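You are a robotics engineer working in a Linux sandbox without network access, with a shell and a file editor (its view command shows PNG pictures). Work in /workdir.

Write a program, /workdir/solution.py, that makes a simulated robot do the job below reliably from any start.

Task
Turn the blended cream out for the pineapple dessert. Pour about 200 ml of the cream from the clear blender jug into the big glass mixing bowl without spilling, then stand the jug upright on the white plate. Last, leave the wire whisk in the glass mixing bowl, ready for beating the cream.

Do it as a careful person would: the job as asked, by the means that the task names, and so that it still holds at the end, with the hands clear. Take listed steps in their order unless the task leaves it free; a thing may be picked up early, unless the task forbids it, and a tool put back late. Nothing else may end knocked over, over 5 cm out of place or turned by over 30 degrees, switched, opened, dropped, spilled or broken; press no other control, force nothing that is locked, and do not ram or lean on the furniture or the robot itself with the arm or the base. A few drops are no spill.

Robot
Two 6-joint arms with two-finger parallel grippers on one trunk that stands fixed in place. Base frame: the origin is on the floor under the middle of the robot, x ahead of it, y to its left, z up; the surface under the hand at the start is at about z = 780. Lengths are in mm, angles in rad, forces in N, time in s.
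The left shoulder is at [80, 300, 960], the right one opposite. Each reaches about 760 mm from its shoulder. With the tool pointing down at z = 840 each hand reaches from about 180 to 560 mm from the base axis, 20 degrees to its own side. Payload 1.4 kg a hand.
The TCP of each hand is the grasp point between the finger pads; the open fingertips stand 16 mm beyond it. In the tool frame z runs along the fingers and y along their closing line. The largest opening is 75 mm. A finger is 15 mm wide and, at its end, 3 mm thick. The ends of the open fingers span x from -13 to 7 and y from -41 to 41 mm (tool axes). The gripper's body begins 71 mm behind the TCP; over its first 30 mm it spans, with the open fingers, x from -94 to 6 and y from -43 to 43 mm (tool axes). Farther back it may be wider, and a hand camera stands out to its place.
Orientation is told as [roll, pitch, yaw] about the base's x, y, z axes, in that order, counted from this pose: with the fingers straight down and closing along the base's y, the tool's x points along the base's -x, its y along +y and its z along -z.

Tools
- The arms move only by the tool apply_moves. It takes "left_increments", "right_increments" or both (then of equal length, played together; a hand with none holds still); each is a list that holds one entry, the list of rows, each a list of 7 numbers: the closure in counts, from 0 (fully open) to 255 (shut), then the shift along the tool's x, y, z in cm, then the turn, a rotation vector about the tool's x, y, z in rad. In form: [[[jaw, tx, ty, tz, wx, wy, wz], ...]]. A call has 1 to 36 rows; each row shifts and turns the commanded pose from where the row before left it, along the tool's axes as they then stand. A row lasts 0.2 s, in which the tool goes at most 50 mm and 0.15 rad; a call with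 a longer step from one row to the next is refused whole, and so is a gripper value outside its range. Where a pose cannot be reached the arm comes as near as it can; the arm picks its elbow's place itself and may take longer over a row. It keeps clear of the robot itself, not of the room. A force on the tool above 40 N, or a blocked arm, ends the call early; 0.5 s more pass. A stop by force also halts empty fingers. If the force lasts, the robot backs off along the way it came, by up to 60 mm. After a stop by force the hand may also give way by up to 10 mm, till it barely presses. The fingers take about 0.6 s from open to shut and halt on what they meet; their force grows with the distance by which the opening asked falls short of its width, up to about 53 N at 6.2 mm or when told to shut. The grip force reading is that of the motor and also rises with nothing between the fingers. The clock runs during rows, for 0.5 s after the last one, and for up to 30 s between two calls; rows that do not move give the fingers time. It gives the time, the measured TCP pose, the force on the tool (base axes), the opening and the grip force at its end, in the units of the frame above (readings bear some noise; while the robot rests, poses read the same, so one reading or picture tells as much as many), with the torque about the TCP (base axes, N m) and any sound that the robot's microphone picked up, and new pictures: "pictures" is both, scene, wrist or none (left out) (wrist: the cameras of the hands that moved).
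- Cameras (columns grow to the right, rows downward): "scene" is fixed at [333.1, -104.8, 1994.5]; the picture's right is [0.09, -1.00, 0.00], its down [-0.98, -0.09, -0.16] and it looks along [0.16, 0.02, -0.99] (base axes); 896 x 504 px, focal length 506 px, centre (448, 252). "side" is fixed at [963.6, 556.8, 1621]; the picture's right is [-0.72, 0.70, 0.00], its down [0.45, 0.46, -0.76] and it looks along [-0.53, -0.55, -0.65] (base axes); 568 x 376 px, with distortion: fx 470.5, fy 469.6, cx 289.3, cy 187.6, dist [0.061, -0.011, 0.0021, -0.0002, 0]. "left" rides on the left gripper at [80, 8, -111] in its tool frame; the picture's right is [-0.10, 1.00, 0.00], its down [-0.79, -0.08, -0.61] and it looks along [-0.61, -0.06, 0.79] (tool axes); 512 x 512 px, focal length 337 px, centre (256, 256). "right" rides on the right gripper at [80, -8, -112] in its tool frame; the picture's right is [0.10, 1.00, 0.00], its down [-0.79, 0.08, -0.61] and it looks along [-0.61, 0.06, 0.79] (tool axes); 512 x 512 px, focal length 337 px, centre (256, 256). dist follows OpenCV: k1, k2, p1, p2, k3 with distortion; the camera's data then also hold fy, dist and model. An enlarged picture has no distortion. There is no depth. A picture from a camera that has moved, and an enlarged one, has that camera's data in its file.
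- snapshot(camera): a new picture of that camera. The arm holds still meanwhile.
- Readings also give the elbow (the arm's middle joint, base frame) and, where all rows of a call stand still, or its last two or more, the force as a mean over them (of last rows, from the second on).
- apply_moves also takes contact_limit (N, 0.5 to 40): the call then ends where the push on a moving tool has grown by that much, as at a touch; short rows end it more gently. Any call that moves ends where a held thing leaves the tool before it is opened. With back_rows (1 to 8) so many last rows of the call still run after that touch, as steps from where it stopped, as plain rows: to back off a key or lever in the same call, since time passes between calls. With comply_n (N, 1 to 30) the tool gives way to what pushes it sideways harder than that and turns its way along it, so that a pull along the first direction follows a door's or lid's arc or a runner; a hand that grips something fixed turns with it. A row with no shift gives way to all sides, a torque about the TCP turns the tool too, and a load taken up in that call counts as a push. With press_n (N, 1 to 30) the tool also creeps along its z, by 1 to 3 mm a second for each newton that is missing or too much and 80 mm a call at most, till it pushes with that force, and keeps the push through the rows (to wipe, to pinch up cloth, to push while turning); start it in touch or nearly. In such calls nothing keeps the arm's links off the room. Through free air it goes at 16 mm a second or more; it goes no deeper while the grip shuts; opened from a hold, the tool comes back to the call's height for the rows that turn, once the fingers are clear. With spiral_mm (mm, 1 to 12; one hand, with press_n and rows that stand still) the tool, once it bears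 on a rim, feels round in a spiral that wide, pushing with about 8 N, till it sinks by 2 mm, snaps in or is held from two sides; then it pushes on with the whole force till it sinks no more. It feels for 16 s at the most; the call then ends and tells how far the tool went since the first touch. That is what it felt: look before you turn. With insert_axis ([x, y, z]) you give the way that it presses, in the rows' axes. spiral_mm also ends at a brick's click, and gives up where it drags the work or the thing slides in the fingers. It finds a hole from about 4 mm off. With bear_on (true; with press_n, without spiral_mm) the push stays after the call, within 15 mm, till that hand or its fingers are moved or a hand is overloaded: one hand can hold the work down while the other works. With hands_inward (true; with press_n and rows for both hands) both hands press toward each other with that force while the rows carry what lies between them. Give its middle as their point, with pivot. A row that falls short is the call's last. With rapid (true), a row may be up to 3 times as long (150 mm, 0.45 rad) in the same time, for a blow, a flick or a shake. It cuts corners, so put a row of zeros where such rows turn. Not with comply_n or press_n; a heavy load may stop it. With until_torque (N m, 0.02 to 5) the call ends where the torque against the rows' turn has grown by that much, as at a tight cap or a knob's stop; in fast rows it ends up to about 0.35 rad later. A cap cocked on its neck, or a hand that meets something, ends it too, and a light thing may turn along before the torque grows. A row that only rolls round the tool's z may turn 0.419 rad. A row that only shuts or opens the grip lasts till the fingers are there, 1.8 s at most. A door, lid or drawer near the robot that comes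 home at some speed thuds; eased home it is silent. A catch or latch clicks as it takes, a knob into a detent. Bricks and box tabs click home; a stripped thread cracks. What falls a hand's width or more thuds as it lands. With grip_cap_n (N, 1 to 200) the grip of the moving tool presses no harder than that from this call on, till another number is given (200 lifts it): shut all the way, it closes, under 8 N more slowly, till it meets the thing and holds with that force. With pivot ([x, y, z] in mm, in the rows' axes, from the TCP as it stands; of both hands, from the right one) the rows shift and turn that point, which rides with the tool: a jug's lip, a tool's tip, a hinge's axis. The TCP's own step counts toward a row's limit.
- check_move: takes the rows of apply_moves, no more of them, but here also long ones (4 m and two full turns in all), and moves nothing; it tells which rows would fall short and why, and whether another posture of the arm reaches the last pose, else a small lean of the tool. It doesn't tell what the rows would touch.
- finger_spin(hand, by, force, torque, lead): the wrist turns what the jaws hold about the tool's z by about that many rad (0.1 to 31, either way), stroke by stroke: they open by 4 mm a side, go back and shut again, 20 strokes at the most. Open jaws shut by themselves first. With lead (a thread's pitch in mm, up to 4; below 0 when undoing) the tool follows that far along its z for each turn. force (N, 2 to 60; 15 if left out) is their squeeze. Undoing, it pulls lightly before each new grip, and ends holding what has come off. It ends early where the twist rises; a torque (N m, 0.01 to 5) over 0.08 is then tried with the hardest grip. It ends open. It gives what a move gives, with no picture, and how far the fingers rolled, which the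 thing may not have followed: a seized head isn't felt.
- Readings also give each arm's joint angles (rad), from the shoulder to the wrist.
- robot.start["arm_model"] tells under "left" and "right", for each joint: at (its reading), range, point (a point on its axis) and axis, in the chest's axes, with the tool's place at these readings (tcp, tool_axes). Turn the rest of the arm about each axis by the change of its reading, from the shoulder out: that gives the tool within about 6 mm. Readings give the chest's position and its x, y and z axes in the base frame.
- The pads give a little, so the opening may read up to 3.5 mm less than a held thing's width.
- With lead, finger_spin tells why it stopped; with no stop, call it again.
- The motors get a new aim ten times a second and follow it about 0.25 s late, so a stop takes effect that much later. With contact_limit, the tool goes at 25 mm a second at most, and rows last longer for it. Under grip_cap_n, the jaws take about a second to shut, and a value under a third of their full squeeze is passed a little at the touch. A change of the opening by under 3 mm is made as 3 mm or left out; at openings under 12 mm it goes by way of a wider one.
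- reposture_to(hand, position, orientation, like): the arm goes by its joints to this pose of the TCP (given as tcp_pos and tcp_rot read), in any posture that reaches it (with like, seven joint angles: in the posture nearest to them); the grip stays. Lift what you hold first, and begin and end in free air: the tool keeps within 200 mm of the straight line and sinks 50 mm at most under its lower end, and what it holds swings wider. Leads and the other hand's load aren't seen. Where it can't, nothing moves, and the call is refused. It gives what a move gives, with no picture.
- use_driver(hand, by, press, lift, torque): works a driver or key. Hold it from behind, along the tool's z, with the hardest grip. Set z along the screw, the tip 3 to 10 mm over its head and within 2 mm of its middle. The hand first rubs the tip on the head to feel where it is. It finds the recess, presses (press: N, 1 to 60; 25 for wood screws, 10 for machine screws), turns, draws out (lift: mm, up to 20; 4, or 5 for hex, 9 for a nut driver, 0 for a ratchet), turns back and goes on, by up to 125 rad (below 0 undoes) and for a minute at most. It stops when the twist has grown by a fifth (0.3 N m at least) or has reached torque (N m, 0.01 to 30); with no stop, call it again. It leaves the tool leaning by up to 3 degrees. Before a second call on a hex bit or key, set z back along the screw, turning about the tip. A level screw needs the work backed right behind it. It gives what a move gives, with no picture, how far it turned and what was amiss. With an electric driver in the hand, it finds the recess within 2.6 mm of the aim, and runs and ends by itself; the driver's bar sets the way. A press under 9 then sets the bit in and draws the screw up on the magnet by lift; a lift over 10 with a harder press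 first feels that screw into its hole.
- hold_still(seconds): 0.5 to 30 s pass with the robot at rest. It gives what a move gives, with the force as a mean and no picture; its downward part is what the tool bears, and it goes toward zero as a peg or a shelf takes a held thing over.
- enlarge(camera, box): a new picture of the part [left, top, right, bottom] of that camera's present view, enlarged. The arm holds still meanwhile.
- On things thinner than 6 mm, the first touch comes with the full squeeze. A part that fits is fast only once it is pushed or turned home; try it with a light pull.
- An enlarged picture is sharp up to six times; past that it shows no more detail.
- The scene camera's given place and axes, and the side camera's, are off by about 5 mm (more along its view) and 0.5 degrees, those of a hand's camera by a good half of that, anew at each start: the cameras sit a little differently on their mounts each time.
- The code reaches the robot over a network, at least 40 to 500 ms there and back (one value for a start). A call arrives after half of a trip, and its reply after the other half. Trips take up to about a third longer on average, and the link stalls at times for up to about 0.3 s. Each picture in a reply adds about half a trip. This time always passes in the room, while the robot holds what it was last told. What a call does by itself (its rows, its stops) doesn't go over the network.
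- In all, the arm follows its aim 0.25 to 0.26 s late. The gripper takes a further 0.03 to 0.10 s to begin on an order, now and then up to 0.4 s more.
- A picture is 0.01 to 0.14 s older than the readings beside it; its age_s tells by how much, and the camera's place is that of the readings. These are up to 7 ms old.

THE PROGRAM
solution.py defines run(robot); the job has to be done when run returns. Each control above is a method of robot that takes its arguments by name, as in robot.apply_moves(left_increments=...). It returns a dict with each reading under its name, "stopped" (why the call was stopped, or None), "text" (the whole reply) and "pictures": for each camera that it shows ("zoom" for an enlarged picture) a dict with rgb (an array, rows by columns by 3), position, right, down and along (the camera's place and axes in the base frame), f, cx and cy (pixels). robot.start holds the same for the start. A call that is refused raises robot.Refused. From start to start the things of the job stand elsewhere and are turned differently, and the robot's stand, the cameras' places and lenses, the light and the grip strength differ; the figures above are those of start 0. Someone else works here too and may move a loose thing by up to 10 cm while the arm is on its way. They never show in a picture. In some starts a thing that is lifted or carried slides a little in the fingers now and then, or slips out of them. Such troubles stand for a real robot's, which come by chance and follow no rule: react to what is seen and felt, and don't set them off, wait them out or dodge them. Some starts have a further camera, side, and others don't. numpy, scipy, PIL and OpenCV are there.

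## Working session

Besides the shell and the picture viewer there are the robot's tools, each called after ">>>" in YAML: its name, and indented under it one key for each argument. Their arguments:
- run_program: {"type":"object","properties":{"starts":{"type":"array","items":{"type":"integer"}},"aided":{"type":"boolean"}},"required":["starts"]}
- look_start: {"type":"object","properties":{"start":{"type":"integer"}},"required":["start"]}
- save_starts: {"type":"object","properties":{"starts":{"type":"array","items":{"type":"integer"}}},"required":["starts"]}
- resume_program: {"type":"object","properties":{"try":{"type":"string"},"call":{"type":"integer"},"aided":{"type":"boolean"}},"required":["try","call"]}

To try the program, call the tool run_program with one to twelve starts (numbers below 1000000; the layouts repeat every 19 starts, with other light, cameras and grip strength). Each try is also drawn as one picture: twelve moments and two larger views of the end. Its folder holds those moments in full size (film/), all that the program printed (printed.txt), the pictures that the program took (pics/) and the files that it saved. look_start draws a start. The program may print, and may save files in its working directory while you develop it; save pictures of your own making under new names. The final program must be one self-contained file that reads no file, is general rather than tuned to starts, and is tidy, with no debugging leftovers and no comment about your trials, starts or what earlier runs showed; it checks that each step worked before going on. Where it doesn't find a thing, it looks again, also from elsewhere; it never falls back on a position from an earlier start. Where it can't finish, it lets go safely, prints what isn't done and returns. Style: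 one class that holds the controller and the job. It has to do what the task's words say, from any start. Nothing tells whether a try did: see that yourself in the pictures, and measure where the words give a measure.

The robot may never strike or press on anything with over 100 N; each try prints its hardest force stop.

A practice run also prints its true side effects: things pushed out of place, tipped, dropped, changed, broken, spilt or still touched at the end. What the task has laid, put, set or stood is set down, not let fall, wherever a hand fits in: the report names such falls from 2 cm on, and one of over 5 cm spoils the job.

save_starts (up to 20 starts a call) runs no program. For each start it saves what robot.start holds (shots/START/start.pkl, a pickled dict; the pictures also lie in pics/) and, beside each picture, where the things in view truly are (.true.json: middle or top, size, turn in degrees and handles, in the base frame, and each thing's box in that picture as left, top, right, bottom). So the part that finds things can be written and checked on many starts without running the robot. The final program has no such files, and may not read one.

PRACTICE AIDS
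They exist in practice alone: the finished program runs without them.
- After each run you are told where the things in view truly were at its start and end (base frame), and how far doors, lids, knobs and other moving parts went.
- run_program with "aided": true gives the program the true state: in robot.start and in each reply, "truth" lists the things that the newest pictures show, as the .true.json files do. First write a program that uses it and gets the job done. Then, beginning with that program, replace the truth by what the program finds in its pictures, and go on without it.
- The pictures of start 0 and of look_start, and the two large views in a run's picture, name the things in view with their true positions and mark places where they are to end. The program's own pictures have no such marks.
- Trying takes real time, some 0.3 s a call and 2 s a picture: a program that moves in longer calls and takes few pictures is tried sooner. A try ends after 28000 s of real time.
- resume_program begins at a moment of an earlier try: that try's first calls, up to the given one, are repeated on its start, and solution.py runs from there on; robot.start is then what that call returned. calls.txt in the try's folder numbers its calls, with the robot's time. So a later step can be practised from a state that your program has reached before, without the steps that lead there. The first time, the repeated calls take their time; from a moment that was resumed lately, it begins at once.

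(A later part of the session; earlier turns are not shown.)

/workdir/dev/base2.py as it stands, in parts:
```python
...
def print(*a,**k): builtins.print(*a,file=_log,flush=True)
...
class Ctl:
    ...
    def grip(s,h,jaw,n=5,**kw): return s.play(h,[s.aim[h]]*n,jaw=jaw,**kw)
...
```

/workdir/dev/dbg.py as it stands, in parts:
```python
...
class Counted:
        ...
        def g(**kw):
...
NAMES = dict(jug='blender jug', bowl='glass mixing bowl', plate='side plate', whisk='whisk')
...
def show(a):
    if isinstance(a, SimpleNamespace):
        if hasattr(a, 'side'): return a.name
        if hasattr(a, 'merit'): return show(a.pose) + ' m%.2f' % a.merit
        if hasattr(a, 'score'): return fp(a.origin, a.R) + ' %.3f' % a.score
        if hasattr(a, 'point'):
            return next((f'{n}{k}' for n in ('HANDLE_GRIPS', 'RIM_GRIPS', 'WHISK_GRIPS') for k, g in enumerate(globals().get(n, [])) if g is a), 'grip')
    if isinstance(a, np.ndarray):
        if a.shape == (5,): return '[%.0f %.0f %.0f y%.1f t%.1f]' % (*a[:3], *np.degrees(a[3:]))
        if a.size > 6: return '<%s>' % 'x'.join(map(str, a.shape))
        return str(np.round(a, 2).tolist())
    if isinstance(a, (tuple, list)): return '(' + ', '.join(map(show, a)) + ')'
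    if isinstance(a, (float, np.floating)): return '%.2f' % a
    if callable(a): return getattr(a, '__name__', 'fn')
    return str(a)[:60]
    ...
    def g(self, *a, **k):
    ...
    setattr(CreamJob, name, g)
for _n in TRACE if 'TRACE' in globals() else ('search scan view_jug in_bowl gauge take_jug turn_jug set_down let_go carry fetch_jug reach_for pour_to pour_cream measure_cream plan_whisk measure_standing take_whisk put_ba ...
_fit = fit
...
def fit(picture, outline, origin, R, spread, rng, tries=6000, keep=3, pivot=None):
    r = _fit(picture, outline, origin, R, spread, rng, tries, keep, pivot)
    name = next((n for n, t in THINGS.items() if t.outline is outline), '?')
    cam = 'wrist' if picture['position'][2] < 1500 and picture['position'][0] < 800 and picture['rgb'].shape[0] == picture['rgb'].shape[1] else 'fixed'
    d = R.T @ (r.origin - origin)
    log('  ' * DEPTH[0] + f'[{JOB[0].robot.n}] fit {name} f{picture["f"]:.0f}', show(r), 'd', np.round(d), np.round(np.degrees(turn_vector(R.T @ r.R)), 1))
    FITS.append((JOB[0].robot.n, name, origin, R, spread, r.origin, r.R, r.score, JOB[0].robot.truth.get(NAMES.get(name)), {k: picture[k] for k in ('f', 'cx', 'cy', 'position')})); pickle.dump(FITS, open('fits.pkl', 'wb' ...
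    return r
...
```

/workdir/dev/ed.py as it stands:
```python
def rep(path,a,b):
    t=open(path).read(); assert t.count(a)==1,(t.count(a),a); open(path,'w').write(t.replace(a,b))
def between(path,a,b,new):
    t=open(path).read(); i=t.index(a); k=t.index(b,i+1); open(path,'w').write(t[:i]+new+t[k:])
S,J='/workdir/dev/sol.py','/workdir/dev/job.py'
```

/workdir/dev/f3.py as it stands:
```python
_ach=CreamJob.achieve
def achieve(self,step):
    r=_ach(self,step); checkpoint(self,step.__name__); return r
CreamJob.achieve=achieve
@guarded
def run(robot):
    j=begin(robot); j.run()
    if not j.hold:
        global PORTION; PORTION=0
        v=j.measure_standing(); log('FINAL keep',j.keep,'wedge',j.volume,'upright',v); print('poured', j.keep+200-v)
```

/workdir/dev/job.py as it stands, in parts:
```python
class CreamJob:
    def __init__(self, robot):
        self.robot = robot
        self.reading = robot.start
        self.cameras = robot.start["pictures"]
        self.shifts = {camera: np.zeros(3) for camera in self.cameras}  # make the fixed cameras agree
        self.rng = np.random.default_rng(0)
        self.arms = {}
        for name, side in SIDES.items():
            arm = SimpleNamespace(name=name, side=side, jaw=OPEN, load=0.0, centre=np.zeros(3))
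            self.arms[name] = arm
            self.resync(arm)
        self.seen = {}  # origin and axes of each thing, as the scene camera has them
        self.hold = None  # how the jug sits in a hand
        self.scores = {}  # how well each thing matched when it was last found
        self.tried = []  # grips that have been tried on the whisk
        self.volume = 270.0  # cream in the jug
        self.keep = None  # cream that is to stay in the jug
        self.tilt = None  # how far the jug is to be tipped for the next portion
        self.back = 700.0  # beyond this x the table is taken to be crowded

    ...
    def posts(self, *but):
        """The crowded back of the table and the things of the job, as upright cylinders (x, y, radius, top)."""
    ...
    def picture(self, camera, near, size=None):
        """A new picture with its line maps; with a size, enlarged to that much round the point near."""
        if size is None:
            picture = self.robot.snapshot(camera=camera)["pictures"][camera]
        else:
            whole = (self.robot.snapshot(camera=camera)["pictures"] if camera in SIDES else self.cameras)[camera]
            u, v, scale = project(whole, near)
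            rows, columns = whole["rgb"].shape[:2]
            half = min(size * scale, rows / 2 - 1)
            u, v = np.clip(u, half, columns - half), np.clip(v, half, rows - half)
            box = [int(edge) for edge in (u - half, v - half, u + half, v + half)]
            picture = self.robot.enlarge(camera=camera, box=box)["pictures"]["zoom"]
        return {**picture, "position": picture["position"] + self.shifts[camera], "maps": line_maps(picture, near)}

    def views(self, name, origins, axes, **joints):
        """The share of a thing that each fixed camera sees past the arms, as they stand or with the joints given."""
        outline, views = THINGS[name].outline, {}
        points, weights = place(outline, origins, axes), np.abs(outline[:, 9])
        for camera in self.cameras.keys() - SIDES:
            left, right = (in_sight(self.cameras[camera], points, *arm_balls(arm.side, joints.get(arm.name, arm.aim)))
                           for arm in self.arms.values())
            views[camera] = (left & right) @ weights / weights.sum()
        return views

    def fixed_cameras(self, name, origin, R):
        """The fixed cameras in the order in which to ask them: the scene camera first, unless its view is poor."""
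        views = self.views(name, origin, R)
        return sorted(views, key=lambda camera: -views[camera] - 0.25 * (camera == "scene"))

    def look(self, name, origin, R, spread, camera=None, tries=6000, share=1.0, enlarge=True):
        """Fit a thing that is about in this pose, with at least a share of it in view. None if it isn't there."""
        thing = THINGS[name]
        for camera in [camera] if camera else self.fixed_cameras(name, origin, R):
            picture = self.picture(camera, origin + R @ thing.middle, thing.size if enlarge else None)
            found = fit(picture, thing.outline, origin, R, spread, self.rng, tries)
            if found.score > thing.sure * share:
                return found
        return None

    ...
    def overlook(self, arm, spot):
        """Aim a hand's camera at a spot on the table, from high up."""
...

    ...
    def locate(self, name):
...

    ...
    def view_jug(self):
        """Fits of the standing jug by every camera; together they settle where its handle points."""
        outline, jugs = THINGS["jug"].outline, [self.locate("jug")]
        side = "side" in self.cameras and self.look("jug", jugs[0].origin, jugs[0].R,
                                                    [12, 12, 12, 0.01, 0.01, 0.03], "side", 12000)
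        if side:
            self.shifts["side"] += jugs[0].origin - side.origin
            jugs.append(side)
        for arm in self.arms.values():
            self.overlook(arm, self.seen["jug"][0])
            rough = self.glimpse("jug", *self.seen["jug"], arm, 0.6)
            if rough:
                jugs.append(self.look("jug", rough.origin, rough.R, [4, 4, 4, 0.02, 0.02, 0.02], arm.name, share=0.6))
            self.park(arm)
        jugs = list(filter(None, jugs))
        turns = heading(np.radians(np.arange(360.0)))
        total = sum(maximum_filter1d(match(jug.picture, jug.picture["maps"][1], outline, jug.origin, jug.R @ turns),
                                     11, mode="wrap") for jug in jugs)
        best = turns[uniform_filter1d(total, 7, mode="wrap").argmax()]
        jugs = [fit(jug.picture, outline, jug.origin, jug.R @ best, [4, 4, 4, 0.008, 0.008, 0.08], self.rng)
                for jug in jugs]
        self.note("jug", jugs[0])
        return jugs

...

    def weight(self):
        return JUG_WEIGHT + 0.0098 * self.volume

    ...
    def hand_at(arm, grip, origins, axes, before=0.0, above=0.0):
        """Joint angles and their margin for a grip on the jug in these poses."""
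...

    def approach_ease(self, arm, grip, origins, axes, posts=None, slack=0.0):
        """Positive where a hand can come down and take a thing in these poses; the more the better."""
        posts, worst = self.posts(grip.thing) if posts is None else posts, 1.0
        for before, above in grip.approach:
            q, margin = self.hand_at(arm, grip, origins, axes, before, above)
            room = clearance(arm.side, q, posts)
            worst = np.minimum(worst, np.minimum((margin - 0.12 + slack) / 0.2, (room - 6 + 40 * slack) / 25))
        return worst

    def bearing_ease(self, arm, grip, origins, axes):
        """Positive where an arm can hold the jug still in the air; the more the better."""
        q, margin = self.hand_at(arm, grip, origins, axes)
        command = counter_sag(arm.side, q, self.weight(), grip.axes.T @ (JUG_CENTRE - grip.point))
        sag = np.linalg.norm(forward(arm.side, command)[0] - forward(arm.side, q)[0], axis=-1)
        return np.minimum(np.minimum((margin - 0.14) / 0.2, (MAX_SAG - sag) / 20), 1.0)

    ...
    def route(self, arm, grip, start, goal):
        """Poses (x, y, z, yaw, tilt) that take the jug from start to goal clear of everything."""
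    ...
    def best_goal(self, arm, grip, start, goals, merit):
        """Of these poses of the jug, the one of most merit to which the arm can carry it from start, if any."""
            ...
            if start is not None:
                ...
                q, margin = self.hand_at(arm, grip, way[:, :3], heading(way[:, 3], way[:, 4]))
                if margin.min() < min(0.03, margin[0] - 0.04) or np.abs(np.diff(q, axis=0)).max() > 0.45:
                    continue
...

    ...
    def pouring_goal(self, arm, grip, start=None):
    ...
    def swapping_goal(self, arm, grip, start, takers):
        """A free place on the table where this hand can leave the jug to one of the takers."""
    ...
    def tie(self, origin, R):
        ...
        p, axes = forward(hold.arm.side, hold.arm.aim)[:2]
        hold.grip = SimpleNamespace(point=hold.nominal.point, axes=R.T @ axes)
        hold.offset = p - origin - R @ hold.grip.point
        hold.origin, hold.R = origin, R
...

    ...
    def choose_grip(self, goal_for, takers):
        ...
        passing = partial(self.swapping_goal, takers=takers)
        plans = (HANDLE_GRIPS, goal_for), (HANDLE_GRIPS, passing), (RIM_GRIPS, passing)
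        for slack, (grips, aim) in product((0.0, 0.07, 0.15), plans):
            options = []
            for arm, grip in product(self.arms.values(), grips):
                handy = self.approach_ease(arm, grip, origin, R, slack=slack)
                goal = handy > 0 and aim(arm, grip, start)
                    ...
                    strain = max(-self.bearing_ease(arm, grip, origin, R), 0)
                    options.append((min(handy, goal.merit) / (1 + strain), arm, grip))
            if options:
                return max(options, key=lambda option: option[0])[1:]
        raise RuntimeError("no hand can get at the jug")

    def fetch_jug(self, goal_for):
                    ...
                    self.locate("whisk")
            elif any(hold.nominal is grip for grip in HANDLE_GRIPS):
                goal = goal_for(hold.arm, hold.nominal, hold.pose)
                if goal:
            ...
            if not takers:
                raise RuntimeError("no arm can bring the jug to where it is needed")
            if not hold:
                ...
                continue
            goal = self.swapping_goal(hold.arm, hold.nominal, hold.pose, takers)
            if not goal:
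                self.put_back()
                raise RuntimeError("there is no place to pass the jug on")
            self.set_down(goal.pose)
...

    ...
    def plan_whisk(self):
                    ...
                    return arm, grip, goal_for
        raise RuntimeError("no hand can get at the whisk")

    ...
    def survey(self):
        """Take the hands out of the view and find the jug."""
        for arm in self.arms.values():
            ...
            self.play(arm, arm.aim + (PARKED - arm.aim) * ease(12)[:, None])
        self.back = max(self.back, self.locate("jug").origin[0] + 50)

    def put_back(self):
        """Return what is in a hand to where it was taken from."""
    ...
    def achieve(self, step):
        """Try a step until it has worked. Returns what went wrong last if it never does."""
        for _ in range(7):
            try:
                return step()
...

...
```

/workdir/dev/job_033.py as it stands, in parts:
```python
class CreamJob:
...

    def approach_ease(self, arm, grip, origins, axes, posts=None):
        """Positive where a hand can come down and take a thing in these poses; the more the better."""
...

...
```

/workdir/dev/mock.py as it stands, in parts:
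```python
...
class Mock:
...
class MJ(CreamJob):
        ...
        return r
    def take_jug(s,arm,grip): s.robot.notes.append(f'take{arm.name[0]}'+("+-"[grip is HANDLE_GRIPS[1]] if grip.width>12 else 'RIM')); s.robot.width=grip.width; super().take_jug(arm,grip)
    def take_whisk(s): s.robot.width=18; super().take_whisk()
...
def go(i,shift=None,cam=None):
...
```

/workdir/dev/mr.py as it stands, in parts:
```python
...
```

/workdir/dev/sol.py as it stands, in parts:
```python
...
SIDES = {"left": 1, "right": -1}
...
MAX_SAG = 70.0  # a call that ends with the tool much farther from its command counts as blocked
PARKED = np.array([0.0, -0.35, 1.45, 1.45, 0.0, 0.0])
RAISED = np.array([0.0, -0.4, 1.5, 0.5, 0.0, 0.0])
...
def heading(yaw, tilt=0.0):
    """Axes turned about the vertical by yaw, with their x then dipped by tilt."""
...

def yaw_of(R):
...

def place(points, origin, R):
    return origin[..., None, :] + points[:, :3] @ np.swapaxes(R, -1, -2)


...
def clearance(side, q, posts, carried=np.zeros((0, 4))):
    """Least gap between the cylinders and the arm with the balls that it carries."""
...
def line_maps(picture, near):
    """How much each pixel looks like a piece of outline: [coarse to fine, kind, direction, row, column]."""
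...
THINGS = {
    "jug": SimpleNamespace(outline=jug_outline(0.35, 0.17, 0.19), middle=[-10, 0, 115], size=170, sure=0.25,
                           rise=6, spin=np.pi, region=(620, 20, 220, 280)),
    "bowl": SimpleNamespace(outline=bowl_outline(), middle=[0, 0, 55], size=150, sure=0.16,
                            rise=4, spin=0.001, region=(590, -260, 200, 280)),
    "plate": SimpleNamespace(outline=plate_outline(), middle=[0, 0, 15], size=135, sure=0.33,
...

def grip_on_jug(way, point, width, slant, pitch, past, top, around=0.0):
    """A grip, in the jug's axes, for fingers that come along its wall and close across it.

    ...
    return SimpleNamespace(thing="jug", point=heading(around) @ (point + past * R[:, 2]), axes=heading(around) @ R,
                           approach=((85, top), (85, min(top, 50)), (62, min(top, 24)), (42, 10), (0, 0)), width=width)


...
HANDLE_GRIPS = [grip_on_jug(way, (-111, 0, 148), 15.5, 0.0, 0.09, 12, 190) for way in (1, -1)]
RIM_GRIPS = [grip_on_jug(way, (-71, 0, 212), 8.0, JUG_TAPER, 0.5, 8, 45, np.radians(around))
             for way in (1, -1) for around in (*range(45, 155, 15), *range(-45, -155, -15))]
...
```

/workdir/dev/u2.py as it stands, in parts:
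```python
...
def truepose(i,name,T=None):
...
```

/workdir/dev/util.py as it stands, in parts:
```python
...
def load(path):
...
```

```bash
cd /workdir/dev; python - <<'E'
from ed import *
rep(S,'''def grip_on_jug(way, point, width, slant, pitch, past, top, around=0.0):''','''def grip_on_jug(way, point, width, slant, pitch, past, top, around=0.0, liking=1.0):''')
rep(S,'''                           approach=((85, top), (85, min(top, 50)), (62, min(top, 24)), (42, 10), (0, 0)), width=width)''','''                           approach=((85, top), (85, min(top, 50)), (62, min(top, 24)), (42, 10), (0, 0)),
                           width=width, liking=liking)''')
rep(S,'''RIM_GRIPS = [''','''STEEP_GRIPS = [grip_on_jug(way, (-111, 0, 148), 15.5, 0.0, 0.27, 12, 170, liking=0.4) for way in (1, -1)]
RIM_GRIPS = [''')
rep(J,"""        self.back = 700.0""","""        self.slack = 0.0  # by how much the safety margins of the plans are cut
        self.back = 700.0""")
rep(J,"posts=None, slack=0.0):","posts=None):")
rep(J,"np.minimum((margin - 0.12 + slack) / 0.2, (room - 6 + 40 * slack) / 25))","np.minimum((margin - 0.12 + self.slack) / 0.2, (room - 6 + 40 * self.slack) / 25))")
rep(J,"return np.minimum(np.minimum((margin - 0.14) / 0.2, (MAX_SAG - sag) / 20), 1.0)","return np.minimum((margin - 0.14 + self.slack) / 0.2, (MAX_SAG + 40 * self.slack - sag) / 20).clip(max=1.0)")
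rep(J,"""        plans = (HANDLE_GRIPS, goal_for), (HANDLE_GRIPS, passing), (RIM_GRIPS, passing)
        for slack, (grips, aim) in product((0.0, 0.07, 0.15), plans):
""","""        handles = HANDLE_GRIPS + STEEP_GRIPS
        for grips, aim in ((handles, goal_for), (handles, passing), (RIM_GRIPS, passing)):
""")
rep(J,"origin, R, slack=slack)","origin, R)")
rep(J,"options.append((min(handy, goal.merit) / (1 + strain), arm, grip))","options.append((grip.liking * min(handy, goal.merit) / (1 + strain), arm, grip))")
rep(J,'''        raise RuntimeError("no hand can get at the jug")''','''        raise self.no_plan("no hand can get at the jug")''')
rep(J,'''raise RuntimeError("no arm can bring the jug''','''raise self.no_plan("no arm can bring the jug''')
rep(J,'''                self.put_back()
                raise RuntimeError("there is no place''','''                raise self.no_plan("there is no place''')
rep(J,'''raise RuntimeError("no hand can get at the whisk")''','''raise self.no_plan("no hand can get at the whisk")''')
rep(J,'''                self.put_back()
                raise RuntimeError("the whisk cannot be''','''                raise self.no_plan("the whisk cannot be''')
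rep(J,"elif any(hold.nominal is grip for grip in HANDLE_GRIPS):","elif not any(hold.nominal is grip for grip in RIM_GRIPS):")
rep(J,'''    def weight(self):''','''    def no_plan(self, reason):
        """The error for a plan that can't be made. The next one gets slimmer margins, or else starts empty-handed."""
        if self.slack < MAX_SLACK:
            self.slack += MAX_SLACK / 2
        else:
            self.put_back()
        return RuntimeError(reason)

    def weight(self):''')
rep(J,"""        for _ in range(7):
            try:""","""        self.slack = 0.0
        for _ in range(9):
            try:""")
rep(S,"PARKED = np","MAX_SLACK = 0.14\nPARKED = np")
rep('dbg.py',"('HANDLE_GRIPS', ","('HANDLE_GRIPS', 'STEEP_GRIPS', ")
rep('mock.py','''("+-"[grip is HANDLE_GRIPS[1]] if grip.width>12 else 'RIM')''','''("+-"[grip is HANDLE_GRIPS[1] or grip is STEEP_GRIPS[1]]+'S'*(grip.liking<1) if grip.width>12 else 'RIM')''')
E
(python mock.py 0 2 4 6 8 10 12 14 16 18 > /tmp/o0 &  python mock.py 1 3 5 7 9 11 13 15 17 > /tmp/o1; wait); cat /tmp/o0 /tmp/o1 | sort -n | cut -c1-170
```

```text
0  taker+ down(500,-100,-100) takel+ down(468,302,-119) whiskr5y108 V73 t255 n76 m0.09 sag40 c(70, 'park') cpu2 
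1  taker+S down(575,25,-80) takel+ down(494,236,-119) whiskr2y77 V73 t252 n75 m0.09 sag58 c(65, 'carry_whisk') cpu2 
2  takel- down!(650,25,80) taker- down(650,0,59) takel- down(570,210,100) whiskr7y118 V73 t301 n91 m0.09 sag66 c(41, 'park') cpu4 
3  takel- down(575,50,90) taker- down(575,25,70) takel- down(533,309,105) whiskr5y112 V73 t306 n91 m0.09 sag67 c(74, 'park') cpu4 
4  taker- down(482,248,80) whiskr5y98 V73 t206 n61 m0.09 sag65 c(58, 'carry_whisk') cpu1 
5  taker+ down(550,-25,-80) takel+ down(457,320,-105) whiskr5y-118 V73 t254 n75 m0.09 sag54 c(82, 'park') cpu2 
6  taker+ down(481,249,25) whiskr5y114 V73 t206 n61 m0.09 sag65 c(89, 'park') cpu1 
7  takelRIM down(575,25,110) taker- down(575,0,70) takel- down(629,239,119) whiskr2y-87 V73 t300 n90 m0.09 sag68 c(37, 'carry_whisk') cpu8 
8  taker+S down!(575,175,-50) takel+ down(502,357,-105) whiskr2y-67 V73 t248 n74 m0.09 sag51 c(26, 'carry_whisk') cpu2 
9  taker- down(575,-100,59) takel- down(518,316,105) whiskl9y-105 whiskr15y122 V73 t308 n95 m0.09 sag59 c(38, 'carry_whisk') cpu3 
10  takel+ down(459,363,-105) whiskr5y-108 V73 t203 n60 m0.09 sag56 c(68, 'carry_whisk') cpu1 
11  takelRIM down(600,175,110) taker- down(600,125,70) takel- down(494,347,105) whiskr15y-114 V73 t299 n90 m0.09 sag68 c(39, 'park') cpu5 
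12  taker+ down(600,-100,-100) takel+ down(588,282,-119) whiskr7y-118 V73 t254 n75 m0.09 sag49 c(45, 'park') cpu2 
13  taker- down(442,204,170) whiskr5y-118 V73 t205 n60 m0.09 sag59 c(69, 'carry_whisk') cpu1 
14  taker- down(600,0,70) takel- down(556,293,110) whiskr18y-90 V73 t257 n76 m0.09 sag69 c(23, 'carry_whisk') cpu1 
15  taker- down(525,150,80) takel- down(461,344,105) whiskr5y98 V73 t255 n76 m0.09 sag67 c(81, 'park') cpu2 
16  takel+ down!(575,25,-70) taker+ down(575,25,-70) takel+ down(571,275,-119) whiskr7y-108 V73 t297 n89 m0.09 sag66 c(44, 'park') cpu4 
17  takel+ down!(600,-100,-90) taker+ down(600,-100,-90) takel+ down(482,307,-119) whiskr2y-87 V73 t301 n89 m0.09 sag55 c(60, 'carry_whisk') cpu4 
18  taker+ down(550,0,-90) takel+ down(485,338,-105) whiskr5y-108 V73 t254 n75 m0.09 sag48 c(76, 'park') cpu2 
```

```bash
cd /workdir/dev; cat > mp.py <<'E'
__name__='x'; exec(open('mock.py').read())
part=int(sys.argv[1]); N=int(sys.argv[2]); bad=n=0; g=np.random.default_rng(part+10)
_look=MJ.look
def look(s,name,o,R,*a,**k):
    if sys._getframe(1).f_code.co_name=='take_jug': o,R=o+np.r_[g.normal(0,8,2),0],heading(g.normal(0,.08))@R
    return _look(s,name,o,R,*a,**k)
MJ.look=look
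_np=MJ.no_plan
def no_plan(s,r): s.robot.notes.append('NP:'+r[-12:].replace(' ','_')); return _np(s,r)
MJ.no_plan=no_plan
for i in range(part,19,2):
    for _ in range(N):
        c=g.normal(0,9,2); sh={k:np.round(np.r_[c+g.normal(0,7,2),0]) for k in NAMES}
        ok,t=go(i,sh); n+=1; bad+=not ok
        if not ok or 'NP' in t or t.count('take')>3 or '!limit' in t: print(ok,i,sh['jug'][:2],t.split('}')[1][:190],flush=True)
print(bad,'of',n)
E
time (python mp.py 0 8 > /tmp/o0 &  python mp.py 1 8 > /tmp/o1; wait); cat /tmp/o0 /tmp/o1
```

```text
True 4 [-25.   5.]  taker- down(472,250,80) !limit-2.20@carry !limit0.00@withdraw !limit-0.44@withdraw !limit-0.66@withdraw !limit-0.66@park whiskr5y114 V73 t217 n63 m-1.07 sag87 c(50, 'carry_whisk') cpu1 
True 14 [15.  8.]  NP:t_at_the_jug NP:t_at_the_jug taker- down(600,0,70) takel- down(554,301,105) whiskr18y82 V73 t263 n75 m0.07 sag71 c(40, 'carry_whisk') cpu3 
True 14 [ -6. -22.]  taker-S NP:s_the_jug_on NP:s_the_jug_on NP:s_the_jug_on taker- down(600,-25,59) takel- down(559,283,105) whiskr18y-90 V73 t294 n89 m0.09 sag61 c(16, 'carry_whisk') cpu5 
False 14 [20. 15.]  NP:t_at_the_jug NP:t_at_the_jug NP:t_at_the_jug NP:t_at_the_jug NP:t_at_the_jug NP:t_at_the_jug NP:t_at_the_jug NP:t_at_the_jug NP:t_at_the_jug V275 t43 n4 m0.09 sag0 c(999, '') cpu6 Stoppe
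False 14 [ 9. 10.]  NP:t_at_the_jug NP:t_at_the_jug NP:t_at_the_jug NP:t_at_the_jug NP:t_at_the_jug NP:t_at_the_jug NP:t_at_the_jug NP:t_at_the_jug NP:t_at_the_jug V275 t43 n4 m0.09 sag0 c(999, '') cpu9 Stoppe
True 14 [ 2. 17.]  NP:t_at_the_jug NP:t_at_the_jug taker- down!(650,100,100) takel- down(554,309,105) whiskr18y-90 V73 t260 n75 m0.07 sag51 c(15, 'carry_whisk') cpu3 
2 of 80
0 of 72
real	4m24.520s
user	6m51.274s
sys	0m15.379s
```

```bash
cd /workdir/dev; cat > t31.py <<'E'
__name__='x'; exec(open('mock.py').read())
g=np.random.default_rng(0)
V={'std':(148,.09),'steep':(148,.27),'high':(163,.09),'high.18':(163,.18),'high.27':(160,.27)}
for L,way in ((14,-1),(8,1),(1,1)):
  res={k:[] for k in V}
  for _ in range(300):
    c=g.normal(0,9,2); sh={k:np.round(np.r_[c+g.normal(0,7,2),0]) for k in NAMES}
    if _==0: r=Mock(L); j=MJ(r); W=dict(r.world)
    for n in NAMES: j.seen[n]=(W[n][0]+sh[n],W[n][1])
    o,R=j.seen['jug']; j.back=max(700,o[0]+50); arm=j.arms['right']
    for k,(z,p) in V.items():
        grip=grip_on_jug(way,(-111,0,z),15.5,0,p,12,170); M=[];Cc=[]
        for b,a in grip.approach:
            q,m=j.hand_at(arm,grip,o,R,b,a); M.append(m); Cc.append(clearance(arm.side,q,j.posts('jug')))
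        res[k].append((min(M),min(Cc)))
  for k,v in res.items():
    v=np.array(v); print(L,k,'margin',np.percentile(v[:,0],[2,10,50]),'room',np.percentile(v[:,1],[2,10,50]),'ok',((v[:,0]>-.02)&(v[:,1]>.4)).mean().round(2))
E
python t31.py
```

```text
14 std margin [-0.02  0.06  0.19] room [-10.59  -0.79  11.92] ok 0.85
14 steep margin [-0.18 -0.09  0.03] room [-10.35  -0.65  11.71] ok 0.62
14 high margin [-0.03  0.05  0.18] room [-10.59  -0.8   11.92] ok 0.85
14 high.18 margin [-0.1  -0.02  0.1 ] room [-11.33  -0.72  11.86] ok 0.79
14 high.27 margin [-0.19 -0.11  0.02] room [-8.29 -0.89 11.64] ok 0.58
8 std margin [0.42 0.46 0.58] room [-8.94 -4.48  8.01] ok 0.8
8 steep margin [0.13 0.18 0.27] room [ 3.31  3.31 14.34] ok 1.0
8 high margin [0.4  0.45 0.57] room [0.41 6.06 8.01] ok 0.98
8 high.18 margin [0.25 0.3  0.4 ] room [ 4.07  4.5  16.88] ok 1.0
8 high.27 margin [0.08 0.12 0.22] room [15.31 15.31 15.31] ok 1.0
1 std margin [0.1  0.12 0.15] room [26.43 32.35 42.24] ok 1.0
1 steep margin [0.02 0.09 0.2 ] room [40.03 45.64 53.78] ok 0.99
1 high margin [0.1  0.12 0.15] room [34.13 34.13 44.52] ok 1.0
1 high.18 margin [0.14 0.19 0.22] room [43.7  49.21 51.77] ok 1.0
1 high.27 margin [-0.04  0.03  0.14] room [40.03 45.64 57.67] ok 0.97
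```

```bash
cd /workdir/dev; cat > t32.py <<'E'
exec(open('u2.py').read())
E=[]
for run in sorted(glob.glob('../runs/03[035]*')):
    i=int(run.split('start')[1]); F=pickle.load(open(run+'/fits.pkl','rb')); cam={n:np.array(json.load(open(f'{run}/pics/000_{n}.json'))['position']) for n in('scene','side')}
    row={}
    for f in F:
        if f[0]>32 or f[1] not in('jug','bowl','plate') or f[4][0]>40: continue
        for n,c in cam.items():
            if np.linalg.norm(c-f[9]['position'])<1 and f[7]>THINGS[f[1]].sure: row.setdefault((f[1],n),f[5]-truepose(i%19,f[1])[0])
    E.append(row)
    if '035' in run: print(i,{k[0]+k[1][1]:np.round(v).astype(int).tolist() for k,v in row.items()})
for k in (('jug','scene'),('jug','side'),('bowl','scene'),('plate','scene')):
    v=np.array([r[k] for r in E if k in r]); print(k,len(v),v.mean(0),v.std(0))
for k in ('bowl','plate'):
    v=np.array([r[k,'scene']-r['jug','scene'] for r in E if (k,'scene') in r and ('jug','scene') in r]); print(k,'-jug',v.mean(0),v.std(0),np.abs(v).max(0))
E
python t32.py
```

```text
1003 {'jugc': [10, -9, -9], 'jugi': [3, 4, -6], 'bowlc': [5, -7, -12], 'platec': [0, 0, -4]}
1007 {'jugc': [11, 6, -1], 'jugi': [-4, -2, -7], 'bowlc': [2, 9, 8], 'platec': [7, 9, 9]}
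1012 {'jugc': [8, 6, -3], 'jugi': [6, 1, 5], 'bowlc': [9, 9, 0], 'platec': [4, 7, 2]}
1015 {'jugc': [9, -19, -14], 'jugi': [10, -6, -10], 'bowlc': [-3, 3, -14], 'platec': [8, -16, -15]}
1017 {'jugc': [8, -19, 0], 'jugi': [4, 0, -8], 'bowlc': [9, -23, -5], 'platec': [4, -10, 1]}
1018 {'jugc': [10, -20, -8], 'jugi': [5, 8, -10], 'bowlc': [4, -14, -9], 'platec': [6, -12, -5]}
48 {'jugc': [10, 3, 4], 'jugi': [2, -2, -2], 'bowlc': [12, 0, 0], 'platec': [2, 9, 6]}
52 {'jugc': [3, 13, -9], 'jugi': [1, 2, 1], 'bowlc': [2, 19, -13], 'platec': [3, 16, -4]}
('jug', 'scene') 30 [ 1.9  -5.33 -2.68] [6.8  9.22 4.72]
('jug', 'side') 8 [ 3.31  0.73 -4.74] [3.82 3.95 5.08]
('bowl', 'scene') 30 [ 2.01  1.95 -2.44] [ 7.82 11.55  6.24]
('plate', 'scene') 30 [ 0.84  0.01 -0.6 ] [5.25 8.45 4.55]
bowl -jug [0.12 7.28 0.24] [4.85 7.71 3.66] [12.15 24.79  9.88]
plate -jug [-1.06  5.33  2.08] [3.52 3.16 2.61] [ 9.22 11.01 10.12]
```

```bash
cd /workdir/dev; python - <<'E'
from ed import *
rep(J,"(room - 6 + 40 * self.slack) / 25","(room - 6 + 130 * self.slack) / 25")
rep(J,'''        return {**picture, "position": picture["position"] + self.shifts[camera], "maps": line_maps(picture, near)}''',
'''        return {**picture, "camera": camera, "position": picture["position"] + self.shifts[camera],
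                "maps": line_maps(picture, near)}''')
between(J,"    def fixed_cameras(","    def look(self",'''    def fixed_cameras(self, name, origin, R):
        """The fixed cameras, best first: a steep view tells a thing's place, a shallow one the held jug's tilt."""
        views = self.views(name, origin, R)
        favour = -0.4 if self.hold and name == "jug" else 0.4
        return sorted(views, key=lambda camera: favour * self.cameras[camera]["along"][2] - views[camera])

''')
between(J,'''        side = "side" in self.cameras and''',"        for arm in self.arms.values():\n            self.overlook(arm, self.seen",'''        jugs += [self.look("jug", *self.seen["jug"], [6, 6, 6, 0.008, 0.008, 0.05], camera, share=0.6)
                 for camera in self.cameras if camera not in (*SIDES, jugs[0].picture["camera"])]
''')
rep(J,'''        """Take the hands out of the view and find the jug."""''','''        """Take the hands out of the view, find the jug and make the fixed cameras agree on it."""''')
rep(J,'''        self.back = max(self.back, self.locate("jug").origin[0] + 50)
''','''        self.locate("jug")
        origin, R = self.seen["jug"]
        self.back = max(self.back, origin[0] + 50)
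        for camera in self.fixed_cameras("jug", origin, R):
            found = self.look("jug", origin, R, [14, 14, 12, 0.008, 0.008, 0.03], camera, 20000)
            if found:
                self.shifts[camera] += origin - found.origin
''')
rep(J,"  # origin and axes of each thing, as the scene camera has them","  # origin and axes of each thing, as the fixed cameras have them")
rep(J,"""        hold.grip = SimpleNamespace(point=hold.nominal.point, axes=R.T @ axes)
""","""        hold.grip = SimpleNamespace(**{**vars(hold.nominal), "axes": R.T @ axes})
""")
rep(J,"goal_for(hold.arm, hold.nominal, hold.pose)","goal_for(hold.arm, hold.grip, hold.pose)")
rep(J,"self.swapping_goal(hold.arm, hold.nominal, hold.pose, takers)","self.swapping_goal(hold.arm, hold.grip, hold.pose, takers)")
rep(J,"""        for camera in self.cameras.keys() - SIDES:
""","""        for camera in sorted(self.cameras.keys() - SIDES):
""")
E
time (python mp.py 0 8 > /tmp/o0 &  python mp.py 1 8 > /tmp/o1; wait); cat /tmp/o0 /tmp/o1
```

```text
True 4 [-25.   5.]  taker- down(472,250,90) !limit-0.00@carry whiskr5y114 V73 t207 n61 m0.01 sag64 c(53, 'carry_whisk') cpu2 
True 14 [15.  8.]  NP:t_at_the_jug NP:t_at_the_jug taker- down(600,-25,59) takel- down(554,301,100) whiskr18y82 V73 t265 n75 m0.07 sag62 c(40, 'carry_whisk') cpu3 
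True 14 [ -6. -22.]  taker-S NP:s_the_jug_on NP:s_the_jug_on NP:s_the_jug_on taker- down(600,-25,59) takel- down(559,283,115) whiskr18y-90 V73 t296 n89 m0.09 sag61 c(16, 'carry_whisk') cpu5 
False 14 [20. 15.]  NP:t_at_the_jug NP:t_at_the_jug NP:t_at_the_jug NP:t_at_the_jug NP:t_at_the_jug NP:t_at_the_jug NP:t_at_the_jug NP:t_at_the_jug NP:t_at_the_jug V275 t45 n4 m0.09 sag0 c(999, '') cpu5 Stoppe
False 14 [ 9. 10.]  NP:t_at_the_jug NP:t_at_the_jug NP:t_at_the_jug NP:t_at_the_jug NP:t_at_the_jug NP:t_at_the_jug NP:t_at_the_jug NP:t_at_the_jug NP:t_at_the_jug V275 t45 n4 m0.09 sag0 c(999, '') cpu9 Stoppe
True 14 [ 2. 17.]  NP:t_at_the_jug taker- down!(650,100,100) takel- down(554,309,110) whiskr18y-90 V73 t258 n75 m0.07 sag51 c(15, 'carry_whisk') cpu2 
2 of 80
0 of 72
real	4m16.022s
user	6m59.732s
sys	0m15.729s
```

```bash
cd /workdir/dev; cat > t33.py <<'E'
__name__='x'; exec(open('mock.py').read())
g=np.random.default_rng(0); r=Mock(14); j=MJ(r); W=dict(r.world); arm=j.arms['right']; grip=HANDLE_GRIPS[1]; j.slack=.14; n=0
for _ in range(60):
    c=g.normal(0,9,2); sh={k:np.round(np.r_[c+g.normal(0,7,2),0]) for k in NAMES}
    for k in NAMES: j.seen[k]=(W[k][0]+sh[k],W[k][1])
    o,R=j.seen['jug']; j.back=max(700,o[0]+50); start=np.r_[o,yaw_of(R),0]
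    handy=j.approach_ease(arm,grip,o,R); goal=j.pouring_goal(arm,grip,start)
    if handy<0 or not goal:
        n+=1; goal=j.pouring_goal(arm,grip); way=j.route(arm,grip,start,goal.pose); q,m=j.hand_at(arm,grip,way[:,:3],heading(way[:,3],way[:,4]))
        if n<6: print(sh['jug'],'handy %.2f'%handy,'m',m[:14],'dq',np.abs(np.diff(q,axis=0)).max(),'z',way[:14,2].round(),'x',way[:14,0].round())
print(n)
E
python t33.py | cut -c1-330
```

```text
[16.  3.  0.] handy 0.33 m [ 0.04  0.04  0.02  0.01 -0.01 -0.01  0.01  0.05  0.12  0.2   0.29  0.38  0.49  0.58] dq 0.18529405558980605 z [784. 795. 809. 823. 834. 839. 839. 847. 857. 868. 880. 893. 901. 909.] x [765. 765. 765. 765. 765. 765. 764. 759. 752. 742. 730. 717. 702. 686.]
[18. -7.  0.] handy 0.41 m [0.06 0.05 0.04 0.02 0.01 0.   0.02 0.07 0.13 0.22 0.31 0.39 0.49 0.58] dq 0.17441646703101776 z [784. 795. 809. 823. 834. 839. 839. 848. 858. 869. 881. 894. 901. 909.] x [767. 767. 767. 767. 767. 767. 766. 761. 753. 743. 731. 717. 702. 685.]
[19.  0.  0.] handy 0.26 m [ 0.03  0.02  0.01 -0.01 -0.02 -0.03 -0.01  0.04  0.1   0.18  0.27  0.36  0.46  0.55] dq 0.2004873043604909 z [784. 795. 809. 823. 834. 839. 839. 848. 858. 869. 881. 894. 901. 909.] x [768. 768. 768. 768. 768. 768. 767. 762. 755. 745. 733. 720. 705. 689.]
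[ 15. -21.   0.] handy -0.13 m [0.12 0.12 0.1  0.09 0.07 0.07 0.08 0.12 0.19 0.26 0.35 0.43 0.52 0.61] dq 0.14032542830179195 z [784. 795. 809. 823. 834. 839. 839. 848. 859. 871. 884. 898. 906. 914.] x [764. 764. 764. 764. 764. 764. 763. 758. 751. 741. 729. 716. 701. 685.]
[24. -4.  0.] handy 0.13 m [ 0.   -0.   -0.02 -0.03 -0.05 -0.05 -0.03  0.01  0.08  0.16  0.26  0.35  0.45  0.55] dq 0.2450022588665688 z [784. 795. 809. 823. 834. 839. 839. 848. 858. 869. 881. 894. 901. 909.] x [773. 773. 773. 773. 773. 773. 772. 767. 759. 749. 737. 724. 708. 692.]
6
```

```bash
cd /workdir/dev; python - <<'E'
from ed import *
rep(J,"margin.min() < min(0.03, margin[0] - 0.04) or","margin.min() < 0.03 - 0.8 * self.slack or")
rep('dbg.py',"'search scan view_jug","'no_plan search scan view_jug")
rep('dbg.py',"fit {name} f{picture[\"f\"]:.0f}","fit {name} {picture[\"camera\"]}")
E
python t33.py | tail -1;  ./mk.sh f3.py; python stub.py | tail -1; cp sol.py sol_036.py; cp job.py job_036.py; (python mr.py 0 1 > /tmp/o0 &  python mr.py 1 1 > /tmp/o1; wait); cat /tmp/o0 /tmp/o1
```

```text
1
loads ok
0 of 40
0 of 36
```

>>> run_program:
  starts: [52,1015,46,58,1000,1001,1002,1004,1005,1014]
  aided: true

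```text
start 52: the simulator could not run this start; take another

start 1015: the program did not end by itself; ended at 34 s after 17 calls; force stops 0; side effects: none; picture: runs/036_start1015/film.png
truly, at the start (base frame, mm): blender jug middle [671.0, 76.0, 891.0], turned -19.0 degrees; glass mixing bowl middle [620.0, -170.0, 830.0], turned -90.0 degrees; side plate middle [502.0, 357.0, 790.0], turned 161.0 degrees; whisk middle [447.0, 8.0, 807.0], turned 83.0 degrees; teaspoon middle [792.0, 274.0, 834.0], turned -75.0 degrees; small black cup middle [798.0, 245.0, 808.0], turned -90.0 degrees; drinking glass middle [808.0, -140.0, 826.0], turned -90.0 degrees
truly, at the end (base frame, mm): blender jug middle [671.0, 76.0, 891.0], turned -19.0 degrees; glass mixing bowl middle [620.0, -170.0, 830.0], turned -90.0 degrees; side plate middle [502.0, 357.0, 790.0], turned 161.0 degrees; whisk middle [447.0, 8.0, 807.0], turned 83.0 degrees

start 46: the simulator could not run this start; take another

start 58: the simulator could not run this start; take another

start 1000: the program ran to its end; ended at 483 s after 180 calls; force stops 0; side effects: none; picture: runs/036_start1000/film.png
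truly, at the start (base frame, mm): blender jug middle [644.0, 4.0, 891.0], turned -48.0 degrees; glass mixing bowl middle [632.0, -338.0, 830.0], turned -93.0 degrees; side plate middle [588.0, 282.0, 790.0], turned -88.0 degrees; whisk middle [460.0, -30.0, 807.0], turned -90.0 degrees; teaspoon middle [792.0, 224.0, 834.0], turned -75.0 degrees; small black cup middle [798.0, 195.0, 808.0], turned -90.0 degrees; blender lid middle [765.0, 500.0, 792.0], turned -70.0 degrees; drinking glass middle [808.0, -190.0, 826.0], turned -90.0 degrees
truly, at the end (base frame, mm): blender jug middle [605.0, 305.0, 897.0], turned -119.0 degrees; glass mixing bowl middle [632.0, -338.0, 830.0], turned -93.0 degrees; side plate middle [588.0, 282.0, 790.0], turned -88.0 degrees; whisk middle [645.0, -390.0, 868.0], turned 93.0 degrees
truly, parts that move: blender speed dial turns from 0 (shut) to 135 (open) degrees: 0 at the start, 0 to 0 on the way, 0 at the end; pulse button slides from 0 (shut) to 3 (open) mm: -0 at the start, -0 to -0 on the way, -0 at the end
The cream is poured, the jug stands on the plate and the whisk lies in the bowl.
poured 204.0

start 1001: the simulator could not run this start; take another

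start 1002: the program ran to its end; ended at 573 s after 199 calls; force stops 0; side effects: none; picture: runs/036_start1002/film.png
truly, at the start (base frame, mm): blender jug middle [751.0, 30.0, 891.0], turned 95.0 degrees; glass mixing bowl middle [670.0, -220.0, 830.0], turned -90.0 degrees; side plate middle [556.0, 293.0, 790.0], turned -174.0 degrees; whisk middle [488.0, -55.0, 807.0], turned 99.0 degrees
truly, at the end (base frame, mm): blender jug middle [564.0, 273.0, 897.0], turned 105.0 degrees; glass mixing bowl middle [670.0, -220.0, 830.0], turned -90.0 degrees; side plate middle [556.0, 293.0, 790.0], turned -174.0 degrees; whisk middle [641.0, -177.0, 869.0], turned -59.0 degrees
truly, parts that move: blender speed dial turns from 0 (shut) to 135 (open) degrees: 0 at the start, 0 to 0 on the way, 0 at the end; pulse button slides from 0 (shut) to 3 (open) mm: -0 at the start, -0 to -0 on the way, -0 at the end; jug safety pin slides from 0 (shut) to 5 (open) mm: -0 at the start, -0 to -0 on the way, -0 at the end
The cream is poured, the jug stands on the plate and the whisk lies in the bowl.
poured 211.0

start 1004: the simulator could not run this start; take another

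start 1005: the simulator could not run this start; take another

start 1014: the simulator could not run this start; take another
```

```bash
cd /workdir/runs; ls | grep 036; ls 036_start1015 036_start52 2>&1| head -30; tail -5 036_start1015/log.txt | cut -c1-200; cat 036_start1015/printed.txt | tail; tail -3 036_start1015/calls.txt | cut -c1-200; free -m; df -h /workdir /tmp | cat; du -sh /workdir/runs
```

```text
036_start1000
036_start1001
036_start1002
036_start1004
036_start1005
036_start1014
036_start1015
036_start46
036_start52
036_start58
036_start1015:
calls.txt
ck_survey.pkl
film
film.png
fits.pkl
log.txt
pics
printed.txt
solution.py

036_start52:
ck_survey.pkl
fits.pkl
log.txt
pics
printed.txt
solution.py
      [9] fit jug side (693 66 780 y-18.7 t0.2 s-0.5) 0.417 d [-1.  1.  0.] [-0.5  0.2  0.2]
      [10] fit jug scene (694 66 780 y-18.5 t-0.1 s0.4) 0.467 d [ 2. -0.  0.] [ 0.4 -0.1  0.1]
      [12] fit jug left (704 41 809 y-19.7 t-3.3 s-1.4) 0.284 d [ 19. -21.  29.] [-1.4 -3.3 -1. ]
      [12] fit jug left (705 40 809 y-19.6 t-3.4 s-1.4) 0.288 d [ 0. -0. -0.] [-0. -0.  0.]
      [14] fit jug left (705 39 808 y-20.2 t-3.1 s-1.6) 0.484 d [ 1. -1. -1.] [-0.3  0.2 -0.6]
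15 31.9 s apply_moves
16 34.2 s apply_moves
17 34.2 s snapshot
               total        used        free      shared  buff/cache   available
Mem:            3984         337        3586          13         286        3647
Swap:              0           0           0
Filesystem      Size  Used Avail Use% Mounted on
/dev/vda        252G  4.9G   77G   7% /
/dev/vda        252G  4.9G   77G   7% /
3.2G	/workdir/runs
```

```bash
cd /workdir/runs; for s in 52 46 58 1001 1004 1005 1014 1015; do echo "== $s: $(ls 036_start$s/pics | wc -l) pics; $(stat -c %y 036_start$s/log.txt | cut -c12-19)"; tail -2 036_start$s/log.txt | cut -c1-150; cat 036_start$s/printed.txt | tail -2; done; stat -c '%n %y' 036_start1000/log.txt 036_start1002/log.txt 036_start1000/pics/000_scene.png; dmesg 2>/dev/null | tail -5
```

```text
== 52: 28 pics; 08:06:49
      [14] fit jug left (788 55 824 y93.7 t-1.5 s-5.5) 0.449 d [ 1. -2. -1.] [-0.4 -0.5  0.1]
      [17] fit jug right (759 63 790 y98.7 t0.2 s-1.3) 0.310 d [ 11. -11.  10.] [-1.3  0.2  2.9]
== 46: 36 pics; 08:06:22
    [21|44s] search bowl
      [22|50s] scan bowl right [590, -260] 200 280
== 58: 32 pics; 08:06:29
      [20] fit jug scene (643 -47 780 y-5.0 t0.2 s-0.1) 0.526 d [-0.  0. -0.] [0. 0. 0.]
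      [20] fit jug left (660 -60 810 y-3.6 t-1.6 s-3.3) 0.443 d [-1.  0.  0.] [-0.   0.1 -0.3]
== 1001: 28 pics; 08:06:15
      [12] fit jug left (666 48 791 y93.9 t-1.3 s-2.0) 0.236 d [-0. -0. -0.] [-0.1  0.1 -0.1]
      [14] fit jug left (667 47 791 y94.5 t-1.2 s-2.2) 0.451 d [-1. -1.  0.] [-0.2  0.1  0.6]
== 1004: 28 pics; 08:06:15
      [12] fit jug left (629 34 732 y-91.3 t3.9 s-3.2) 0.341 d [-1.  1. -0.] [0.1 0.3 0.4]
      [14] fit jug left (629 34 732 y-93.2 t3.9 s-3.0) 0.456 d [-0. -0.  0.] [ 0.3  0.  -1.9]
== 1005: 28 pics; 08:06:07
      [12] fit jug left (665 52 793 y-91.5 t2.0 s2.5) 0.296 d [-0.  1. -1.] [0.1 0.3 1.5]
      [14] fit jug left (663 53 793 y-91.9 t2.3 s2.2) 0.458 d [-1. -2.  0.] [-0.2  0.3 -0.4]
== 1014: 32 pics; 08:13:02
      [20] fit jug scene (622 2 780 y-178.3 t0.1 s0.4) 0.497 d [ 0. -0.  0.] [ 0.  -0.   1.8]
      [20] fit jug left (651 -2 805 y-175.1 t2.5 s1.5) 0.400 d [-0.  0. -0.] [-0.  -0.1  3. ]
== 1015: 28 pics; 08:02:36
      [12] fit jug left (705 40 809 y-19.6 t-3.4 s-1.4) 0.288 d [ 0. -0. -0.] [-0. -0.  0.]
      [14] fit jug left (705 39 808 y-20.2 t-3.1 s-1.6) 0.484 d [ 1. -1. -1.] [-0.3  0.2 -0.6]
036_start1000/log.txt 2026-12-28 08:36:48.005864463 +0000
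036_start1002/log.txt 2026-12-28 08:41:25.137874592 +0000
036_start1000/pics/000_scene.png 1970-01-01 00:00:00.000000000 +0000
```

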